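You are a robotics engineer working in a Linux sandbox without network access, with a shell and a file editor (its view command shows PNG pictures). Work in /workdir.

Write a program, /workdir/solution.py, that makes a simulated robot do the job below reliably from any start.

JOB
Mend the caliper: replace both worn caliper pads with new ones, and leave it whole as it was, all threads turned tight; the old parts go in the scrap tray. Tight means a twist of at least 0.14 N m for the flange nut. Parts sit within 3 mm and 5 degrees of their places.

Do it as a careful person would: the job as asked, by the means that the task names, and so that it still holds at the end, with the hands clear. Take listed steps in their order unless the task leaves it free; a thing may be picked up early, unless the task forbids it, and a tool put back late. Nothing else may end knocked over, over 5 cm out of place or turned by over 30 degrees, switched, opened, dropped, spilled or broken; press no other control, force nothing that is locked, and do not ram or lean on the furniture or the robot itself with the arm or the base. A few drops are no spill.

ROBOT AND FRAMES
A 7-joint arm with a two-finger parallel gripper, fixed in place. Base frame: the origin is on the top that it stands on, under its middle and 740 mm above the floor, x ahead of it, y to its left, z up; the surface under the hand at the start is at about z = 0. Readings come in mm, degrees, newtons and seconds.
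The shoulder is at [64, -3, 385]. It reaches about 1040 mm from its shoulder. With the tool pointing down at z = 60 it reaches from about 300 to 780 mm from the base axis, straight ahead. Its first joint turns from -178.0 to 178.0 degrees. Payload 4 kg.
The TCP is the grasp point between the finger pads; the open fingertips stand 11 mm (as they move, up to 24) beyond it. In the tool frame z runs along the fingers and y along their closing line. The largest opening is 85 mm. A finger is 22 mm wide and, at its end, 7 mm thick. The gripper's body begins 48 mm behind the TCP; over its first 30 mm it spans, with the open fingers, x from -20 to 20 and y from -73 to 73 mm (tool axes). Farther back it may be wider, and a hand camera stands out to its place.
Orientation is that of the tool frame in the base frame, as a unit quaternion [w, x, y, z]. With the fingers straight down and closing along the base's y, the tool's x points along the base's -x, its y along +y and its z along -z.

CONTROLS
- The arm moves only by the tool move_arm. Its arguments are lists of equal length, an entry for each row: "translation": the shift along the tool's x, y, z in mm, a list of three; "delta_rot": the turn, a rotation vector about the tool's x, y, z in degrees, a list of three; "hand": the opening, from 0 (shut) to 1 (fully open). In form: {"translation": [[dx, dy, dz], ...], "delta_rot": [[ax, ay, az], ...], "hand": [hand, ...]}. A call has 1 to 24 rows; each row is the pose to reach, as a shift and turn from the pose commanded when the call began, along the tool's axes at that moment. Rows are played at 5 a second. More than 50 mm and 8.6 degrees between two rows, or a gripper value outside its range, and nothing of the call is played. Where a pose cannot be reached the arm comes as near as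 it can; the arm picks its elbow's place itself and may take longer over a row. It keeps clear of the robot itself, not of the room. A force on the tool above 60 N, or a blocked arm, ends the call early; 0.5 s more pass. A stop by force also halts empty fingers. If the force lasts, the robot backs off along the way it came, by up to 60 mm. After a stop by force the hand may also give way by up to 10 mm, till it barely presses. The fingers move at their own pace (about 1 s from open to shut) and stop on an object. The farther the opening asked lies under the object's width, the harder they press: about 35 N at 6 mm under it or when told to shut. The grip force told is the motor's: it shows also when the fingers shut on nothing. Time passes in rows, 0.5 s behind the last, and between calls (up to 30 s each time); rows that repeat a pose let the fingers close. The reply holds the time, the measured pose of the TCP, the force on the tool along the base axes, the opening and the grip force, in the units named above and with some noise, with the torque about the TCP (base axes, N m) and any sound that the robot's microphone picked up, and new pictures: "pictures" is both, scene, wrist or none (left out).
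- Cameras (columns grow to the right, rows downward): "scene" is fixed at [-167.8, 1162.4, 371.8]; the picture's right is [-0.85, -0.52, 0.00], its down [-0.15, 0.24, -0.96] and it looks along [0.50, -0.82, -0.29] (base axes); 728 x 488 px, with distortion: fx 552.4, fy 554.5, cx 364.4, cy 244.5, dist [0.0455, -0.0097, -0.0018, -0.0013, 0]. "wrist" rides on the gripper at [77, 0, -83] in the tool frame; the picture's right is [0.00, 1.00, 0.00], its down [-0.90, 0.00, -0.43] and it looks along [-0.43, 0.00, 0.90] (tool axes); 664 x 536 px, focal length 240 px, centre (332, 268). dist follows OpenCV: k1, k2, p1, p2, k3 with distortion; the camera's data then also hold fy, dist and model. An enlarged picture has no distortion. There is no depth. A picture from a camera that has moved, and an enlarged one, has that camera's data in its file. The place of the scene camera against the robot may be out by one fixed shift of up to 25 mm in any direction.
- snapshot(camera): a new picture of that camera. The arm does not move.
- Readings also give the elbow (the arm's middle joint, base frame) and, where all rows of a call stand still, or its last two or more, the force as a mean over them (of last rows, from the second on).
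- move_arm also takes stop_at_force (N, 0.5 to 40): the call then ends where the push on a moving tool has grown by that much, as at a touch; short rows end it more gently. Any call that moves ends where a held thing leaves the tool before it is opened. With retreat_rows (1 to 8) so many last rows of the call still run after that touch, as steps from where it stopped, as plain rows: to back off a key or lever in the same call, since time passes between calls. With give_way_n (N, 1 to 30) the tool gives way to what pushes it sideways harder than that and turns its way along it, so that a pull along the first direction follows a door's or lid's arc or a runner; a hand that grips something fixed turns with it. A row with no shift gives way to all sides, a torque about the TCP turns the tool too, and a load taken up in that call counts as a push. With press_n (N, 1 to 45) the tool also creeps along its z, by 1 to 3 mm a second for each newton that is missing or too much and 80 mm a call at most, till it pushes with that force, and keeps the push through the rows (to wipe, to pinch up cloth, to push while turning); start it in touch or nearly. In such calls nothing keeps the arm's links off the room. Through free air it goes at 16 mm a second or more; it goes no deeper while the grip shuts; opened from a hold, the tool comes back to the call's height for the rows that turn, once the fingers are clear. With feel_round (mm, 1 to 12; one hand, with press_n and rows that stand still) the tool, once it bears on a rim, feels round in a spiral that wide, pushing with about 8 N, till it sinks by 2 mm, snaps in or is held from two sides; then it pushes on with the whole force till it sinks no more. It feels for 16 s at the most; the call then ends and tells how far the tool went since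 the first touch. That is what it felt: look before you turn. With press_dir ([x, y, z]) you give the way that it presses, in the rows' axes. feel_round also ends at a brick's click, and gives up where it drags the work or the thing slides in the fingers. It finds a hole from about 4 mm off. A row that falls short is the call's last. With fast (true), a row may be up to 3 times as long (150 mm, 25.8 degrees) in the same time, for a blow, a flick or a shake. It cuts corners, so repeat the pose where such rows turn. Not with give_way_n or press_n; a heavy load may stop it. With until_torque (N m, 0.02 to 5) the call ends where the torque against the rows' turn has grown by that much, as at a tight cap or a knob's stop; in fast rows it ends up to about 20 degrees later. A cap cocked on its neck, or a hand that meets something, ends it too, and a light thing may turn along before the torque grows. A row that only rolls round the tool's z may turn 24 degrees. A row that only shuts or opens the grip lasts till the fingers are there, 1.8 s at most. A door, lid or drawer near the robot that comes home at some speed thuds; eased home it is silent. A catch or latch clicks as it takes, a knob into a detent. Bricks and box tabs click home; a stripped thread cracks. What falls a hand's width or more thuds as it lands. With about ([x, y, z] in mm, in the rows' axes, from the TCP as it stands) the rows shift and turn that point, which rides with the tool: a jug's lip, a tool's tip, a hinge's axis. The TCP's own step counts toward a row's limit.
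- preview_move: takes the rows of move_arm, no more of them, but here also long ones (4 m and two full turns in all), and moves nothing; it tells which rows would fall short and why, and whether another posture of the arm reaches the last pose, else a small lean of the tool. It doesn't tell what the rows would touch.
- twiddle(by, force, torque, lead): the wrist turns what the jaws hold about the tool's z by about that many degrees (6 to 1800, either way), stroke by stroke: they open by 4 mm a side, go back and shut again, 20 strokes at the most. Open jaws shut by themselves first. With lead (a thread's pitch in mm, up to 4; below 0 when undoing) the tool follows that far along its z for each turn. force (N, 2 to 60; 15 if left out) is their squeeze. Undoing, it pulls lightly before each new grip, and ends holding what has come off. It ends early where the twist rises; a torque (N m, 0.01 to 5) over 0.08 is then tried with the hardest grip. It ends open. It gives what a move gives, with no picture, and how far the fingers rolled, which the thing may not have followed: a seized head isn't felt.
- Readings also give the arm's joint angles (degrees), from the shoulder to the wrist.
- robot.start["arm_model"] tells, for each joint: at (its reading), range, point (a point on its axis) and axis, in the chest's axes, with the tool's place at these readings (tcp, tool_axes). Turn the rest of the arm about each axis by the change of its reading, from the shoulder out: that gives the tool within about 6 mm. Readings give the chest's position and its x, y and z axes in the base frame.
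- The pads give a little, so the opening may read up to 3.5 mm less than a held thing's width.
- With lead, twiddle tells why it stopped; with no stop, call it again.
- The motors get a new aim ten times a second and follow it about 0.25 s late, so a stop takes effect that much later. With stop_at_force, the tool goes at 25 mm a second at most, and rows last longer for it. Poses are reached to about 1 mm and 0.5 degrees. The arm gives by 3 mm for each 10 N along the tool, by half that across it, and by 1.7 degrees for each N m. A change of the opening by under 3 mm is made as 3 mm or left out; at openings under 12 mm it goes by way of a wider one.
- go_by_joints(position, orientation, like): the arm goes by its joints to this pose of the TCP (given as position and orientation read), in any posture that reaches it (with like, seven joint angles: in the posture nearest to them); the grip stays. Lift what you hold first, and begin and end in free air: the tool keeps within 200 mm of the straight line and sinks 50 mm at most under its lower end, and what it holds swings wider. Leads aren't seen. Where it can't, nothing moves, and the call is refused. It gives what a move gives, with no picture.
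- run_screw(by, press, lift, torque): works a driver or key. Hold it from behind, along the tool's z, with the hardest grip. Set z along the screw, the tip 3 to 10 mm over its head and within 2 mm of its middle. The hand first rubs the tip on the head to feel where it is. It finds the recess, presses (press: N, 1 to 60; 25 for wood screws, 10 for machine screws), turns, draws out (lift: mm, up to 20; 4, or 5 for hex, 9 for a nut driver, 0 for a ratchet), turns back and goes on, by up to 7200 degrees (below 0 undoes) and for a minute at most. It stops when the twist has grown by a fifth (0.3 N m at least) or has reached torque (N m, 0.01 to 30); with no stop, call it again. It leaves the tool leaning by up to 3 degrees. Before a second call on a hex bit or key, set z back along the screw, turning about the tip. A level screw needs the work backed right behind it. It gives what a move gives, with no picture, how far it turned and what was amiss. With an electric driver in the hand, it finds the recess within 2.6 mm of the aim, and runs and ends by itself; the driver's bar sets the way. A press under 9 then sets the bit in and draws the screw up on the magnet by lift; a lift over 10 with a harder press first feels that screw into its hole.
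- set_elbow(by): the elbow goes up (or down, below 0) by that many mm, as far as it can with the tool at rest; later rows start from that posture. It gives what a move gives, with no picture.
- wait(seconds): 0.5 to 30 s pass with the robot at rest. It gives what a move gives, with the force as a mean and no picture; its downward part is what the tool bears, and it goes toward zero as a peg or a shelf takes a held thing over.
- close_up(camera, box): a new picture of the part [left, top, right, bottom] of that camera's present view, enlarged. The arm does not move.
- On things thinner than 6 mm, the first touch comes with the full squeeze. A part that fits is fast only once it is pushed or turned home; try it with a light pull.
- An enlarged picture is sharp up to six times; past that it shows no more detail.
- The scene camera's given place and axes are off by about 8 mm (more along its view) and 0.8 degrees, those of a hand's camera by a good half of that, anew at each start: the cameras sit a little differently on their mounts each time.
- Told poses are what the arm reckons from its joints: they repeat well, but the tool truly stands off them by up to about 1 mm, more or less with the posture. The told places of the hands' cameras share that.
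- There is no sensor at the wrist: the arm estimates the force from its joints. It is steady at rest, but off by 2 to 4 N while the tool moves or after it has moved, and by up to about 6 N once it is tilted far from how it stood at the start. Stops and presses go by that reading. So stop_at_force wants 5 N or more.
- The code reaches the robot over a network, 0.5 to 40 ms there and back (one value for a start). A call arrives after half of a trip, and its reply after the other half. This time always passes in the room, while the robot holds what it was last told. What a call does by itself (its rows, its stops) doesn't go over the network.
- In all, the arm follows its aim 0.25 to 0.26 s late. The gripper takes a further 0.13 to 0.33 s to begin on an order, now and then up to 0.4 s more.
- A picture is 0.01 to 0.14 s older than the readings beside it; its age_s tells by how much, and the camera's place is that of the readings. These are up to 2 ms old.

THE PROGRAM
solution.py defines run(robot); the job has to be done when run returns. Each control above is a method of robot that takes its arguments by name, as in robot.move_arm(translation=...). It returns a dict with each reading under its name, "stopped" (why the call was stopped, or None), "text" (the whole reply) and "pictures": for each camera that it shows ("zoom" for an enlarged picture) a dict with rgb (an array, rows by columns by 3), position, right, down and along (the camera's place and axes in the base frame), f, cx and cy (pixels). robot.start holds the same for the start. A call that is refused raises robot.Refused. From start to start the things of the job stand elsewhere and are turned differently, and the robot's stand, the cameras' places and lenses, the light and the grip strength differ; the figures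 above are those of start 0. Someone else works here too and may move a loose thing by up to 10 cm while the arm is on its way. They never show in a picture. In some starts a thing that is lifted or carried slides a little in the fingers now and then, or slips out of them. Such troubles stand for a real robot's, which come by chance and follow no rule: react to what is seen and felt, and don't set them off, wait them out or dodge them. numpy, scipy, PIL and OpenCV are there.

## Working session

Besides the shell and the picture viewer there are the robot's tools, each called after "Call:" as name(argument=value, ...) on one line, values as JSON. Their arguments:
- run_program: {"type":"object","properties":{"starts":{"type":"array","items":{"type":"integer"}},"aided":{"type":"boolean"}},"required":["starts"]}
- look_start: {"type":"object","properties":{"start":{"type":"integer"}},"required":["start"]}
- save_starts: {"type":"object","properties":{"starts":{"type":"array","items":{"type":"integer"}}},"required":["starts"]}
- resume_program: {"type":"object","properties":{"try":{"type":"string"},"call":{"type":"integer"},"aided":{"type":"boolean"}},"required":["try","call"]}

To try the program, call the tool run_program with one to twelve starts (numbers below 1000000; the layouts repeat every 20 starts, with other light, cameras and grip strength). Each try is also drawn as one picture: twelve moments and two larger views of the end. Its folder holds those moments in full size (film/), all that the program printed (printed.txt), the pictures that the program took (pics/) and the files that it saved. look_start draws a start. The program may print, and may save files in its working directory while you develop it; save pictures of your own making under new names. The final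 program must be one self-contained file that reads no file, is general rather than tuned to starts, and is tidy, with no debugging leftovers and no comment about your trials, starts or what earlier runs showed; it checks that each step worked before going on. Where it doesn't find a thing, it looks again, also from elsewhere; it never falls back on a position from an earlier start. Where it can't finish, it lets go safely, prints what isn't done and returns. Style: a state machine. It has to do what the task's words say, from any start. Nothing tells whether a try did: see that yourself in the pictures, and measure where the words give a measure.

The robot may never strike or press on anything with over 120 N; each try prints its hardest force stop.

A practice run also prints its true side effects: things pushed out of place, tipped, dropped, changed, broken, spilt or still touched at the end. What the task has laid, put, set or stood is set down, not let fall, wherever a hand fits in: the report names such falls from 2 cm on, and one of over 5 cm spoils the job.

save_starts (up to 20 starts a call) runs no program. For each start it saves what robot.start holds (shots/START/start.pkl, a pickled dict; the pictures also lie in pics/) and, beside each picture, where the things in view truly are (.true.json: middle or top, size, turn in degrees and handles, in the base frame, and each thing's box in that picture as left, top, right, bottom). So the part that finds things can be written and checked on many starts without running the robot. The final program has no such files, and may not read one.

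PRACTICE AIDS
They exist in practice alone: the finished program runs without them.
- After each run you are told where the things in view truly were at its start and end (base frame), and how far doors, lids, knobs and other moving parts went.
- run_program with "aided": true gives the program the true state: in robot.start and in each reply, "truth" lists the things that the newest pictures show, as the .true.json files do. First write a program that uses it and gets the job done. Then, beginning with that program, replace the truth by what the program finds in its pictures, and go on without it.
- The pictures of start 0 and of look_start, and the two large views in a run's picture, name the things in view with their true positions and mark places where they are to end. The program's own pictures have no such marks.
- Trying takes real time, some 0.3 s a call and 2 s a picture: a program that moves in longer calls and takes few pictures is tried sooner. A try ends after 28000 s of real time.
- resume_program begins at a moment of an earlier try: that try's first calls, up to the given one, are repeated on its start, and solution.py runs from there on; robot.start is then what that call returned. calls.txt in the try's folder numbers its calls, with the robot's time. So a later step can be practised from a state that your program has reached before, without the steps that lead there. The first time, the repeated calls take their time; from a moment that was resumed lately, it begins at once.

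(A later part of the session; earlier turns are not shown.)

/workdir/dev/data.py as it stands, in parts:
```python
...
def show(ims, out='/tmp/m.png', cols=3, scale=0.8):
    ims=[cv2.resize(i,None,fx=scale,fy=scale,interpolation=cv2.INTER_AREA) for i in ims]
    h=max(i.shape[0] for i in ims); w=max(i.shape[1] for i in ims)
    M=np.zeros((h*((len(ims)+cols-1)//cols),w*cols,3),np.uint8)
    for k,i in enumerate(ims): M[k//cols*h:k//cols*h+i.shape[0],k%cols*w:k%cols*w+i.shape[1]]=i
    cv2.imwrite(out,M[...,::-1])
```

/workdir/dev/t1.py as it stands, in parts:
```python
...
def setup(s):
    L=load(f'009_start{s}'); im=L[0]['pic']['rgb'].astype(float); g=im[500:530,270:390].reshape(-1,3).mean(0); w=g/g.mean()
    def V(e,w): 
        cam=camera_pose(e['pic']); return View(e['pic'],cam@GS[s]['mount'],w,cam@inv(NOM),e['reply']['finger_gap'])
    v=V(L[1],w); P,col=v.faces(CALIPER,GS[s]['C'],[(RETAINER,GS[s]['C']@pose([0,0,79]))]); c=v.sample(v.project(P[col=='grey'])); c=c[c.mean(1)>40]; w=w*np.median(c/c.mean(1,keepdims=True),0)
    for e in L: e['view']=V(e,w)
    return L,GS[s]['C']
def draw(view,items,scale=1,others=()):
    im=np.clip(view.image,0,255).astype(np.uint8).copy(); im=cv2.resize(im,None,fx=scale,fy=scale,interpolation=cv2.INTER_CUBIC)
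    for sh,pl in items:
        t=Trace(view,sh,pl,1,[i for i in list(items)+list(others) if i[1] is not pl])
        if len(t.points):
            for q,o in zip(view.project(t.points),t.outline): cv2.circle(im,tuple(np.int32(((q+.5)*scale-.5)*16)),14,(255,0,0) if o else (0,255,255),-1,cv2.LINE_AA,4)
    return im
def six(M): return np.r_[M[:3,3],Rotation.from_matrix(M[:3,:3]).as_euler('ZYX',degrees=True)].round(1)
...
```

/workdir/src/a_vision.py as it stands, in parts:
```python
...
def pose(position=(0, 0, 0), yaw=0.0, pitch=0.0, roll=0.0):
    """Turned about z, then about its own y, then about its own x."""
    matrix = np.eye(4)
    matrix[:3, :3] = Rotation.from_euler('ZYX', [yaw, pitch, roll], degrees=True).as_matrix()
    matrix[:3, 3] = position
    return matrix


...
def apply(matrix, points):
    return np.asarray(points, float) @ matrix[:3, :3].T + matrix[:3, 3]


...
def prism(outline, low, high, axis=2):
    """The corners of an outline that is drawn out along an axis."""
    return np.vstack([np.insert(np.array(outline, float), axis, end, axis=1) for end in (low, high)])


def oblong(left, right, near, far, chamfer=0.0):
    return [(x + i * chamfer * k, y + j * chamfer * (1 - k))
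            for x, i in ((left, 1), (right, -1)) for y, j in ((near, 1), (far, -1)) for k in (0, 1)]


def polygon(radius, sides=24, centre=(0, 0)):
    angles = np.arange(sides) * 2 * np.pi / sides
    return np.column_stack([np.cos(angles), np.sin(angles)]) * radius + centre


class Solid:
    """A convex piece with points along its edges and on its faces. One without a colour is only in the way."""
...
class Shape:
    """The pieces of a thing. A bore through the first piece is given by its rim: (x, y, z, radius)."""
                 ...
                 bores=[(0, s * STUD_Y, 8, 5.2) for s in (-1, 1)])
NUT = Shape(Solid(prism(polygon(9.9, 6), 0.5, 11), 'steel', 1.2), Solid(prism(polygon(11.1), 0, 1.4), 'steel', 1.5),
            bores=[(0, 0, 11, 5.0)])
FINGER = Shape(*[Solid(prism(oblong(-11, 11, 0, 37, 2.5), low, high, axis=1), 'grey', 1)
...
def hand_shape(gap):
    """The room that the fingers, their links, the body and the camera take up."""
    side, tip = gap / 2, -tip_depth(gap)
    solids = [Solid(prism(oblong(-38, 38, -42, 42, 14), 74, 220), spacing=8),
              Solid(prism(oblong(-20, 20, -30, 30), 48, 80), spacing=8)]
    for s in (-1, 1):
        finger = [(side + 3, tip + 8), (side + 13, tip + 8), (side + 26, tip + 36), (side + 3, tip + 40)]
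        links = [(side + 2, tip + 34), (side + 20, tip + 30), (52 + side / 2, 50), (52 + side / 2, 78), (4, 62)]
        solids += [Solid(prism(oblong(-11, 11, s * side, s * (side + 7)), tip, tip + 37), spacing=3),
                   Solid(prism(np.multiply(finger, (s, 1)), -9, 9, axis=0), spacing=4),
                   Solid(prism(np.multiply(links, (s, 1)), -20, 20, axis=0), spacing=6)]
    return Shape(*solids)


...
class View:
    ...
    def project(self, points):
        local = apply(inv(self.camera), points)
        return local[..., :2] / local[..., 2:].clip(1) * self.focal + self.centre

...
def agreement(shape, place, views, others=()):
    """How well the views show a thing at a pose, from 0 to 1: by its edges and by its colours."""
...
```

View /tmp/m.png

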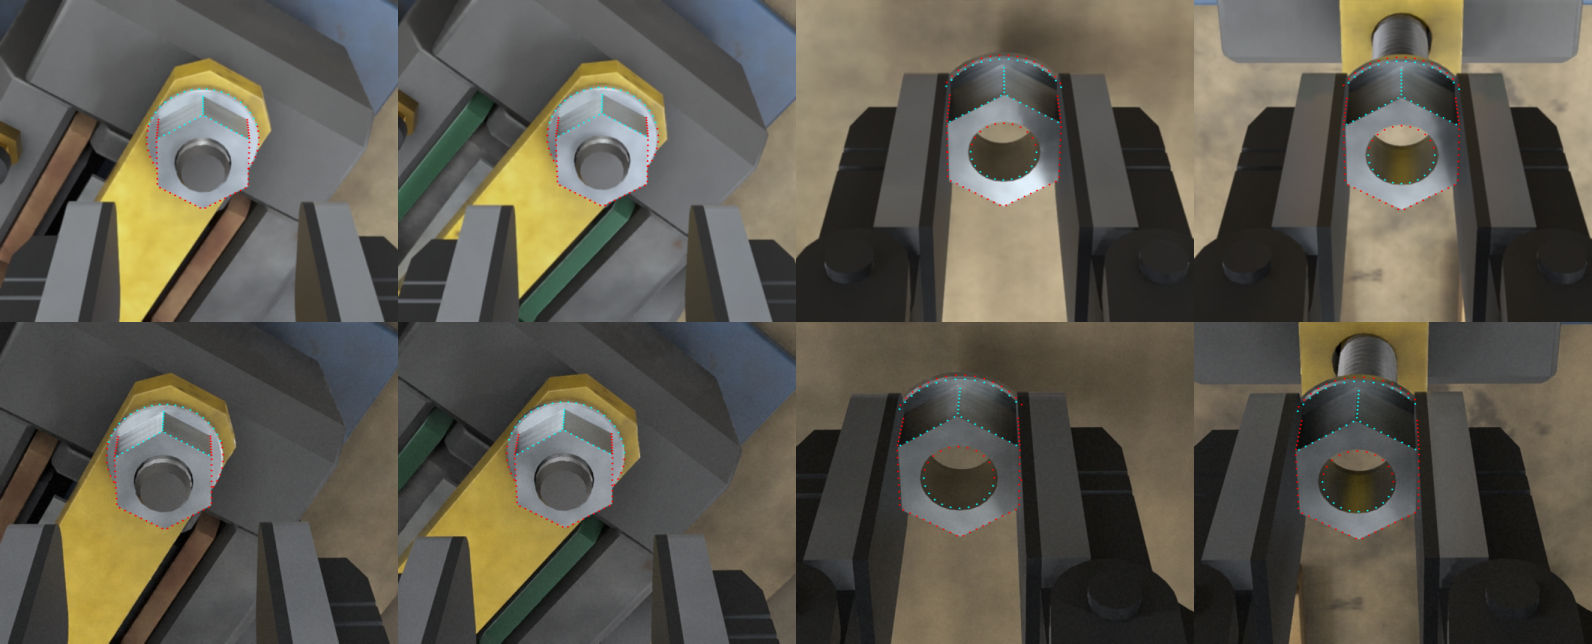

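```bash
cd /workdir; for s in 1 2 3 4 5 6 7 8; do echo "S$s: $(grep 'in hand' runs/009_start$s/printed.txt | sed -E 's/ t [0-9.]+ in hand//; s/ gap.*//; s/tilt 0//; s/ +/ /g' | tr '\n' '|')"; done | cut -c1-900
```

```text
S1: nut_up [ 0.5 0.6 20.5] |nut_low [ 0.7 -0.5 20.5] tilt 1|nut_up [ 0.7 0.1 21.3] tilt 1|nut_low [ 0.1 -0.6 21.7] tilt 1|ret_up [-28.8 0. 22.5] |ret_low [-27.9 -1. 27.2] tilt 7|worn_up [19.3 0.6 42.9] |worn_low [17.1 -0.3 43.7] tilt 65|worn_up [18.1 0.4 37.5] |worn_low [17.9 -0.3 37.5] tilt 68|new_up [-0.5 4.9 40.4] |new_over [-0.4 5.6 40.3] |new_up [ 0.2 -5.3 39.8] |new_over [-0. -6.2 39.6] |ret_up2 [-29.4 0. 22.9] tilt 1|ret_over [-28.7 -0.1 22.7] tilt 1|nut_up2 [ 0.4 0. 21.3] tilt 1|nut_over [ 0.9 0.2 22. ] tilt 1|nut_up2 [ 0.7 0.4 21.4] |nut_over [ 0.4 -0.1 21.6] |
S2: nut_up [-0.1 -0.6 23. ] tilt 1|nut_low [-0.4 1. 24.5] tilt 1|nut_up [-0.5 -0.1 23.5] tilt 1|nut_low [-0.2 1. 24. ] tilt 1|ret_up [-29.2 0.5 22.8] |ret_low [-29.2 1. 22.5] |worn_up [16.1 0.6 39.5] |worn_low [17.9 0.6 39.5] tilt 69|worn_up [35.5 0.6 54.4] |
S3: nut_up [-0.2 0.2 22.3] tilt 2|nut_low [-0. -0.1 21.6] tilt 1|nut_up [ 0.1 0.2 22.8] tilt 1|nut_low [-0.2 -0.2 22.1] tilt 1|ret_up [-28.9 0.3 23.6] |ret_low [-28.3 -0.1 23.5] |worn_up [16.4 -0.6 39.5] |worn_low [15.5 -0.2 40.2] tilt 69|worn_up [18.5 0.6 37.9] |worn_low [17.4 -0.2 37.5] tilt 69|new_up [-0.2 6. 40.6] |new_over [-0.2 5.1 40.5] |new_up [-0.6 -5.1 39.5] |new_over [-1. -5.1 39.4] |ret_up2 [-28.7 0. 22.2] |ret_over [-29. -0. 21.7] |nut_up2 [-0.4 -0. 21.3] |nut_over [ 0.2 0. 21.7] |nut_up2 [-0.3 -0.1 21.2] |nut_over [-0.1 -0.2 21.4] |
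S4: nut_up [ 0.2 -0.2 20.5] tilt 1|nut_low [-0.2 -0.3 20.6] |nut_up [ 0.1 -0.5 21.9] tilt 1|nut_low [ 0.5 -0.6 20.5] tilt 1|ret_up [-29.5 -0.1 23.4] |ret_low [-29. 0.3 23.7] |worn_up [16.4 -0.2 39.6] |worn_low [18.3 0.8 38.4] tilt 68|worn_up [41.4 -0.6 62. ] |
S5: nut_up [ 0. 0.1 20.8] tilt 1|nut_low [ 0.4 -0.2 21.7] tilt 1|nut_up [-0.9 0.4 22.1] tilt 1|nut_low [-1.8 -0.6 22.6] tilt 1|ret_up [-28.2 -0.3 21.9] |ret_low [-28.4 -0.2 21.8] |worn_up [15.8 -0.8 40.8] |worn_low [15.2 -1.1 41.5] tilt 69|worn_up [19. 0.2 37.6] |worn_low [17.8 -0. 37. ] tilt 69|new_up [ 0.4 5.2 39.5] |new_over [-0.2 5.6 39.6] |new_up [-0.6 -4.8 40. ] |new_over [-0.9 -6.1 40. ] |ret_up2 [-29.4 -0.4 22.8] tilt 1|ret_over [-29.1 -0. 23.6] tilt 1|nut_up2 [ 0.2 -0.4 21.2] |nut_over [ 0.2 0.2 20.6] |nut_up2 [-1.4 -0.4 21.5] |nut_over [-1.4 -0.5 20.7] |
S6: nut_up [ 0.4 -0.2 21.4] tilt 2|nut_low [ 1. 0.1 21.6] tilt 1|nut_up [-0.7 0. 24. ] tilt 1|nut_low [ 0.7 0.3 23.3] tilt 1|ret_up [-29.1 0.2 22.3] |ret_low [-29.2 0.1 22.8] |worn_up [16.2 0.4 39.9] |worn_low [17.2 -0.2 39.9] tilt 68|worn_up [19.2 0.8 37.3] |worn_low [20.4 0.4 37.8] tilt 69|new_up [-0.3 5.6 39.8] |new_over [ 0.2 5.6 44.9] |new_up [ 0.1 -5.8 39.6] |new_over [ 1.5 -5.7 39.7] |ret_up2 [-28.7 -0.3 22.6] |ret_over [-29. 0.4 23.1] |nut_up2 [-0.1 -0.3 21.1] |nut_over [ 0.5 0.4 21.3] |nut_up2 [-0.5 -0.1 21.6] tilt 1|nut_over [ 0.3 -0.2 21. ] tilt 1|
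S7: nut_up [ 0.6 0.3 23.5] tilt 1|nut_low [ 0. 0. 23.1] tilt 1|nut_up [-0.5 0.3 22.5] tilt 1|nut_low [-0.5 0.1 22.1] tilt 1|ret_up [-29.2 0.5 23.1] tilt 1|ret_low [-29.4 -0. 23. ] tilt 1|worn_up [15.9 0.8 39.7] |worn_low [16.7 0. 39.8] tilt 69|worn_up [19.3 0. 37.4] |worn_low [18.7 0.1 37.1] tilt 69|new_up [ 0.5 5.4 40.9] |new_over [ 0.4 5.5 41.2] |new_up [ 0.6 -6. 40. ] |new_over [ 0.1 -4.9 40.4] |ret_up2 [-28.8 0.9 23.5] |ret_over [-29.1 0.3 22.9] |nut_up2 [ 0. 0.1 20.7] |nut_over [ 0.3 -0. 20.6] |nut_up2 [ 0.6 0. 21.3] tilt 1|nut_over [ 0.2 -0.2 21.1] tilt 1|
S8: nut_up [ 0.2 1.1 20.8] tilt 1|nut_low [-0.3 -1.1 21.3] tilt 1|nut_up [ 0.5 0.4 21.8] tilt 1|nut_low [-0.3 -1.1 20.8] tilt 1|ret_up [-29.2 0. 22.9] tilt 1|ret_low [-29.1 -0.6 23.9] tilt 1|worn_up [16.8 -0.1 39.7] |worn_low [17.9 -0.2 37.7] tilt 69|worn_up [19.5 -0.4 36.4] |worn_low [17.1 -1.4 37.4] tilt 69|new_up [ 0.1 4.6 40.3] |new_over [-0.3 4.8 40.1] |new_up [-0.1 -4.8 40.4] |new_over [-1.2 -6.4 39.5] |ret_up2 [-29. -1.6 23.9] tilt 2|ret_over [-29.7 -1.8 24.2] tilt 3|nut_up2 [-0.2 -1. 20.8] |nut_over [-0. -1. 21.2] |nut_up2 [-0.1 -1.1 21.2] |nut_over [ 0.2 -0.9 21.5] |
```

```bash
cd /workdir/dev; cat > t6.py <<'E'
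from t4 import *
D=[]
for s in (1,3,5,6,7,8):
    L,C=setup(s)
    for i in (43,44,47,48): D.append(L[i]['view'])
def mk(r,h,rf,hf,rb,z0=0): return Shape(Solid(prism(polygon(r,6),0.5+z0,h),'steel',1.2),Solid(prism(polygon(rf),z0,hf),'steel',1.5),bores=[(0,0,h,rb)])
def ev(sh,slack):
    o=[]
    for v in D:
        g=v.hand@pose((0,0,-26.8)); p=fit(sh,g,[v],slack,2,(),g@pose(sh.middle)); o.append(np.r_[six(inv(v.hand)@p),agreement(sh,p,[v])])
    o=np.array(o); return o.mean(0)[[0,1,2,4,6]],o.std(0)[[0,1,2,4]]
for d in [(9.9,11,11.1,1.4,5),(9.81,11,11,1.4,5),(9.81,11,11,2,5),(9.81,11,11,2,4.9),(9.7,11,11,2,4.9),(9.81,10.5,11,2,4.9),(9.81,10.5,11,1.5,4.9),(9.7,10.5,10.9,1.5,4.9),(9.81,10,11,1.5,4.9)]:
    print(d,*ev(mk(*d),GRIPPED))
E
python3 t6.py
```

```text
(9.9, 11, 11.1, 1.4, 5) [  1.95   0.02 -29.02  -2.65   0.7 ] [0.89 0.06 0.84 0.92]
(9.81, 11, 11, 1.4, 5) [  1.59   0.03 -28.46  -2.86   0.7 ] [0.86 0.05 0.82 0.89]
(9.81, 11, 11, 2, 5) [  1.26   0.02 -28.15  -2.5    0.7 ] [0.79 0.06 0.7  0.74]
(9.81, 11, 11, 2, 4.9) [  1.3    0.03 -28.18  -2.66   0.7 ] [0.77 0.06 0.7  0.77]
(9.7, 11, 11, 2, 4.9) [  1.15   0.02 -27.8   -3.27   0.7 ] [0.76 0.05 0.7  0.76]
(9.81, 10.5, 11, 2, 4.9) [  0.75   0.04 -27.18  -2.02   0.7 ] [0.81 0.07 0.69 0.78]
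(9.81, 10.5, 11, 1.5, 4.9) [  1.04   0.02 -27.47  -2.3    0.7 ] [0.82 0.07 0.75 0.81]
(9.7, 10.5, 10.9, 1.5, 4.9) [  0.67   0.03 -26.89  -2.64   0.7 ] [0.78 0.06 0.71 0.73]
(9.81, 10, 11, 1.5, 4.9) [  0.55   0.04 -26.52  -1.81   0.7 ] [0.72 0.07 0.58 0.61]
```

```bash
cd /workdir/dev; cat > t7.py <<'E'
from t4 import *
from scipy.optimize import least_squares
D=[]
for s in (1,5,7,8):
    L,C=setup(s)
    for i in (43,47): D.append(L[i]['view'])
ims=[]
def mk(r,h,rf,hf,rb,z0=0): return Shape(Solid(prism(polygon(r,6),0.5+z0,h),'steel',1.2),Solid(prism(polygon(rf),z0,hf),'steel',1.5),bores=[(0,0,h,rb)])
sh=mk(9.81,11,11,2,5)
for v in D[:6:2]:
    g=v.hand@pose((0,0,-26.8)); p=fit(sh,g,[v],(4,.3,.01,.01,.01,.4),2,(),g@pose(sh.middle)); print(six(inv(v.hand)@p))
    c=np.int32(v.project(apply(p,[0,0,6]))*2); im=draw(v,[(sh,p)],2); im=np.uint8(255*(im/255.)**.6); ims.append(im[max(c[1]-330,0):c[1]+330,c[0]-270:c[0]+270])
show(ims,cols=3,scale=1)
E
python3 t7.py
```

```text
[ -1.2  -0.  -26.8   0.   -0.    0. ]
[  0.    0.1 -26.8   0.   -0.   -0. ]
[  0.2   0.1 -26.8  -0.   -0.   -0. ]
```

View /tmp/m.png

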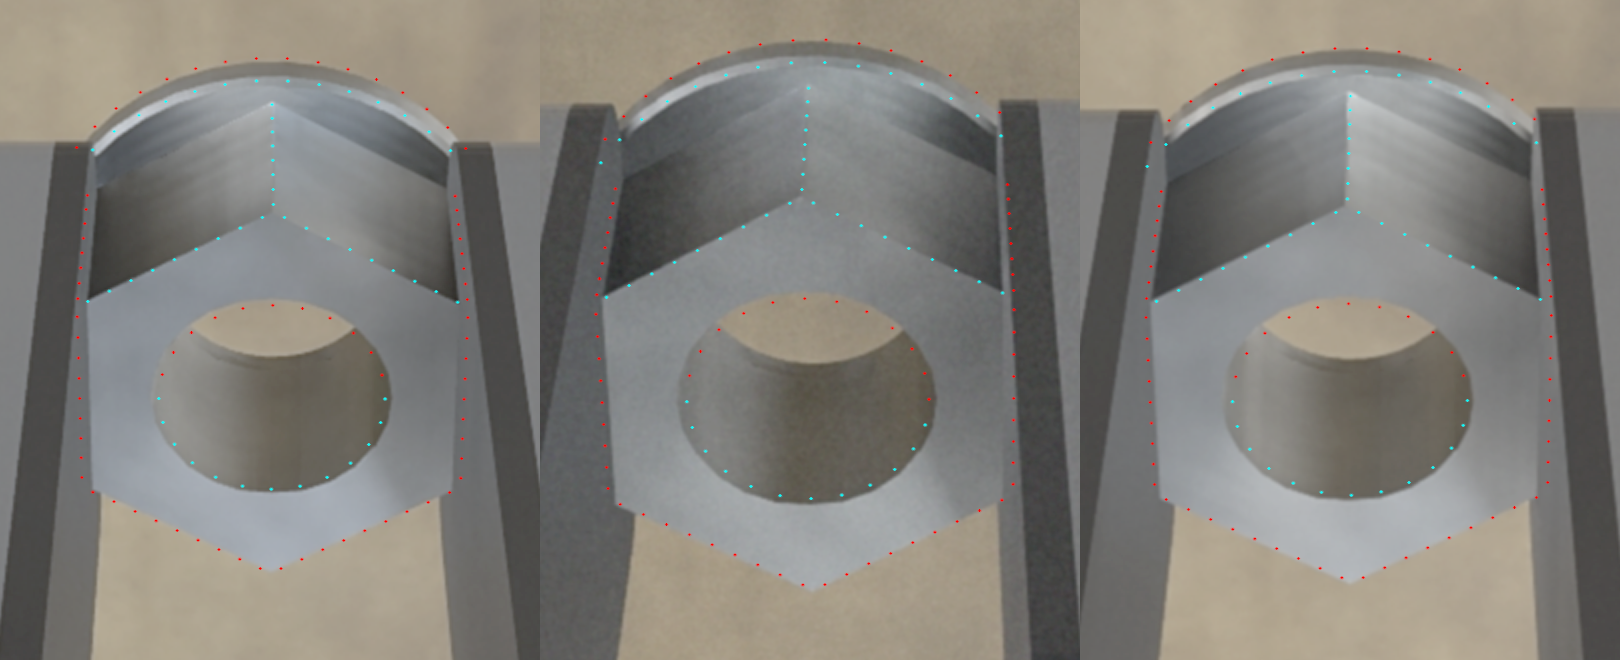

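```bash
cd /workdir; python3 - <<'E'
p='src/a_vision.py'; s=open(p).read()
s=s.replace("Solid(prism(oblong(-11, 11, s * side, s * (side + 7)), tip, tip + 37), spacing=3)","Solid(prism(oblong(-11, 11, s * (side - 1), s * (side + 7)), tip, tip + 37), spacing=3)")
open(p,'w').write(s)
E
cd dev; sed -i 's/^for d in .*/for d in [(9.81,11,11,1.4,5.2),(9.81,11,10.9,1.4,5.2),(9.81,11,10.8,1.4,5.2),(9.81,10.7,10.9,1.5,5.2),(9.81,11,10.8,1.8,5.2),(9.81,10.7,10.8,1.8,5.2)]:/; s/print(d,\*ev(mk(\*d),GRIPPED))/print(d,*ev(mk(*d),GRIPPED),*ev(mk(*d),(1,.3,4,.4,3,.4)))/' t6.py; python3 t6.py
```

```text
(9.81, 11, 11, 1.4, 5.2) [  1.18  -0.   -27.99  -2.25   0.68] [0.95 0.02 0.94 1.02] [  0.25   0.   -27.07  -0.87   0.67] [0.21 0.   0.63 0.29]
(9.81, 11, 10.9, 1.4, 5.2) [  0.88   0.   -27.71  -1.9    0.68] [0.94 0.   0.92 1.  ] [  0.19   0.   -27.05  -0.81   0.68] [0.24 0.   0.65 0.35]
(9.81, 11, 10.8, 1.4, 5.2) [  0.61   0.   -27.43  -1.58   0.68] [0.91 0.   0.89 0.97] [  0.14   0.   -27.    -0.76   0.68] [0.27 0.   0.66 0.38]
(9.81, 10.7, 10.9, 1.5, 5.2) [  0.46   0.   -27.    -1.38   0.69] [0.89 0.   0.86 0.91] [  0.12   0.   -26.68  -0.69   0.68] [0.28 0.   0.65 0.35]
(9.81, 11, 10.8, 1.8, 5.2) [  0.42   0.   -27.23  -1.37   0.68] [0.79 0.   0.76 0.82] [  0.07   0.   -26.94  -0.66   0.68] [0.23 0.   0.63 0.3 ]
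(9.81, 10.7, 10.8, 1.8, 5.2) [  0.08   0.   -26.62  -0.96   0.68] [0.8  0.   0.76 0.82] [ -0.01   0.   -26.6   -0.56   0.68] [0.24 0.   0.66 0.31]
```

```bash
cd /workdir; grep -E "^(cw|cam|shut|nut)" runs/011_start8/out.txt | cut -c1-70 | paste - - | head -14; grep -h "^tw" runs/009_start8/printed.txt | cut -c1-330 | sed -n '1p;3p;7,12p'; python3 - <<'E'
p='/workdir/src/a_vision.py'; s=open(p).read()
s=s.replace("""NUT = Shape(Solid(prism(polygon(9.9, 6), 0.5, 11), 'steel', 1.2), Solid(prism(polygon(11.1), 0, 1.4), 'steel', 1.5),
            bores=[(0, 0, 11, 5.0)])""","""NUT = Shape(Solid(prism(polygon(9.8, 6), 0.5, 10.8), 'steel', 1.2), Solid(prism(polygon(10.8), 0, 1.7), 'steel', 1.5),
            bores=[(0, 0, 10.8, 5.2)])""")
open(p,'w').write(s)
E
```

```text
shut -120.23 -120.1 0.01 16.8 20.9 False	shut 3 [0.0, 0.0, -0.03]
cw -125.23 -124.56 0.1 16.8 21.1 False	nut ([275.0, 460.0, 104.0], -95.0, 0)
cw -130.23 -129.59 0.2 16.8 20.7 False	nut ([275.0, 460.0, 104.0], -100.0, 0)
cw -135.23 -134.46 0.26 17.1 20.2 False	nut ([275.0, 460.0, 104.0], -104.0, 0)
cw -140.23 -139.61 0.26 17.7 21.0 False	nut ([275.0, 460.0, 104.0], -106.0, 0)
cw -145.23 -144.62 0.13 18.0 20.9 False	nut ([275.0, 460.0, 104.0], -107.0, 0)
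cw -150.23 -149.62 0.11 18.8 20.4 False	nut ([275.0, 460.0, 104.0], -107.0, 0)
cw -155.23 -154.46 0.19 19.1 20.7 False	nut ([275.0, 460.0, 104.0], -107.0, 0)
cw -160.23 -159.72 0.08 19.1 20.9 False	nut ([275.0, 460.0, 104.0], -107.0, 0)
cw -165.23 -164.71 0.01 19.7 20.4 False	nut ([275.0, 460.0, 104.0], -107.0, 0)
cam -285.23 -285.28 0.05 19.7 20.7 False	nut ([275.0, 460.0, 104.0], -108.0, 0)
nut ([275.0, 460.0, 104.0], -108.0, 0)	
tw t 81.9 p [275.5, 460.7, 129.1] a [69.6, -0.1, 0.6] F [1.5, 1.1, -1.1] Tz -0.04 gap 26.4 gf 0.1  fingers rolled: -850.0 strokes: 5
tw t 218.3 p [275.8, 459.8, 140.3] a [89.1, -0.7, 0.1] F [0.2, 0.4, -1.5] Tz 0.01 gap 16.8 gf 21.1 it has come off its thread and is still held fingers rolled: -720.0 strokes: 5
tw t 663.8 p [275.7, 460.4, 132.4] a [-320.0, -0.3, -0.0] F [1.0, 1.5, 1.7] Tz 0.08 gap 26.4 gf 0.0  fingers rolled: 950.0 strokes: 6
tw t 735.6 p [276.0, 460.8, 129.4] a [-320.4, -0.5, 0.3] F [-1.3, 0.4, 0.4] Tz 0.08 gap 26.4 gf 0.0  fingers rolled: 900.0 strokes: 6
tw t 800.2 p [275.1, 460.4, 127.8] a [-320.0, -0.6, 0.7] F [1.9, 0.5, 1.1] Tz 0.04 gap 26.4 gf 0.1  fingers rolled: 720.0 strokes: 5
tw t 861.5 p [275.4, 460.7, 127.8] a [-320.0, -0.6, 0.8] F [0.3, 0.5, 0.2] Tz -0.06 gap 29.6 gf 0.1  fingers rolled: 600.0 strokes: 6
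tw t 921.9 p [275.0, 460.6, 127.1] a [-319.2, -0.9, 1.1] F [-0.5, -0.3, 0.1] Tz 0.02 gap 29.6 gf 0.0  fingers rolled: 600.0 strokes: 6
tw t 982.8 p [275.3, 461.3, 126.9] a [-319.2, -0.9, 1.3] F [1.5, -0.9, -0.4] Tz 0.03 gap 29.6 gf 0.0  fingers rolled: 600.0 strokes: 5
```

```bash
cd /workdir; cat runs/*/printed.txt | grep -oE "gf [0-9.]+ .{12,}" | cut -d' ' -f3- | sed -E 's/[0-9.-]+/N/g' | cut -c1-140 | sort | uniq -c | sort -rn | head -20; ls runs/009_start3/pics | head -4; cat runs/009_start3/pics/$(ls runs/009_start3/pics | grep json | sed -n 5p) | head -c 600
```

```text
    120 qN N el N  []
     64  fingers rolled: N strokes: N
     35 stopped in row N: the force on the tool changed by as much as was asked; the commanded po
     24 stopped in row N: the force on the tool changed by as much as was asked; the commanded pos
     16 it has come off its thread and is still held fingers rolled: N strokes: N
     10 the twist at the wrist rose to the torque asked for fingers rolled: N strokes: N
      7 stop stopped in row N: the force on the tool changed by as much as was asked; the commanded pose now lies on the row's line, as far along as
      6 qN N el N stopped in row N: the force on the tool changed by as much as was asked; the commanded pose now lies on the row's line, as far alo
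      5 qN N stopped in row N: the force on the tool changed by as much as was ask
      4 qN N el N it has come off its thread and is still held ['fingers rolled: N', 'strokes: N']
      3 qN N  fingers rolled: N strokes: N
      2 stopped in row N: the held thing left the tool; the commanded pose is now the measured one
      2 qN N stopped in row N: the force on the tool changed by as much as was aske
      1 qN N the twist at the wrist rose to the torque asked for fingers rolled: N strokes: N
      1 qN N stopped in row N: the torque grew by the amount asked; the commanded p
000_scene.json
000_scene.png
000_wrist.json
000_wrist.png
{"position": [192.6, 479.7, 284.1], "right": [0.0005, 1.0, -0.0003], "down": [0.9017, -0.0003, 0.4323], "along": [0.4323, -0.0005, -0.9017], "f": 484.8, "cx": 334.0, "cy": 115.3, "age_s": 0.021}
```

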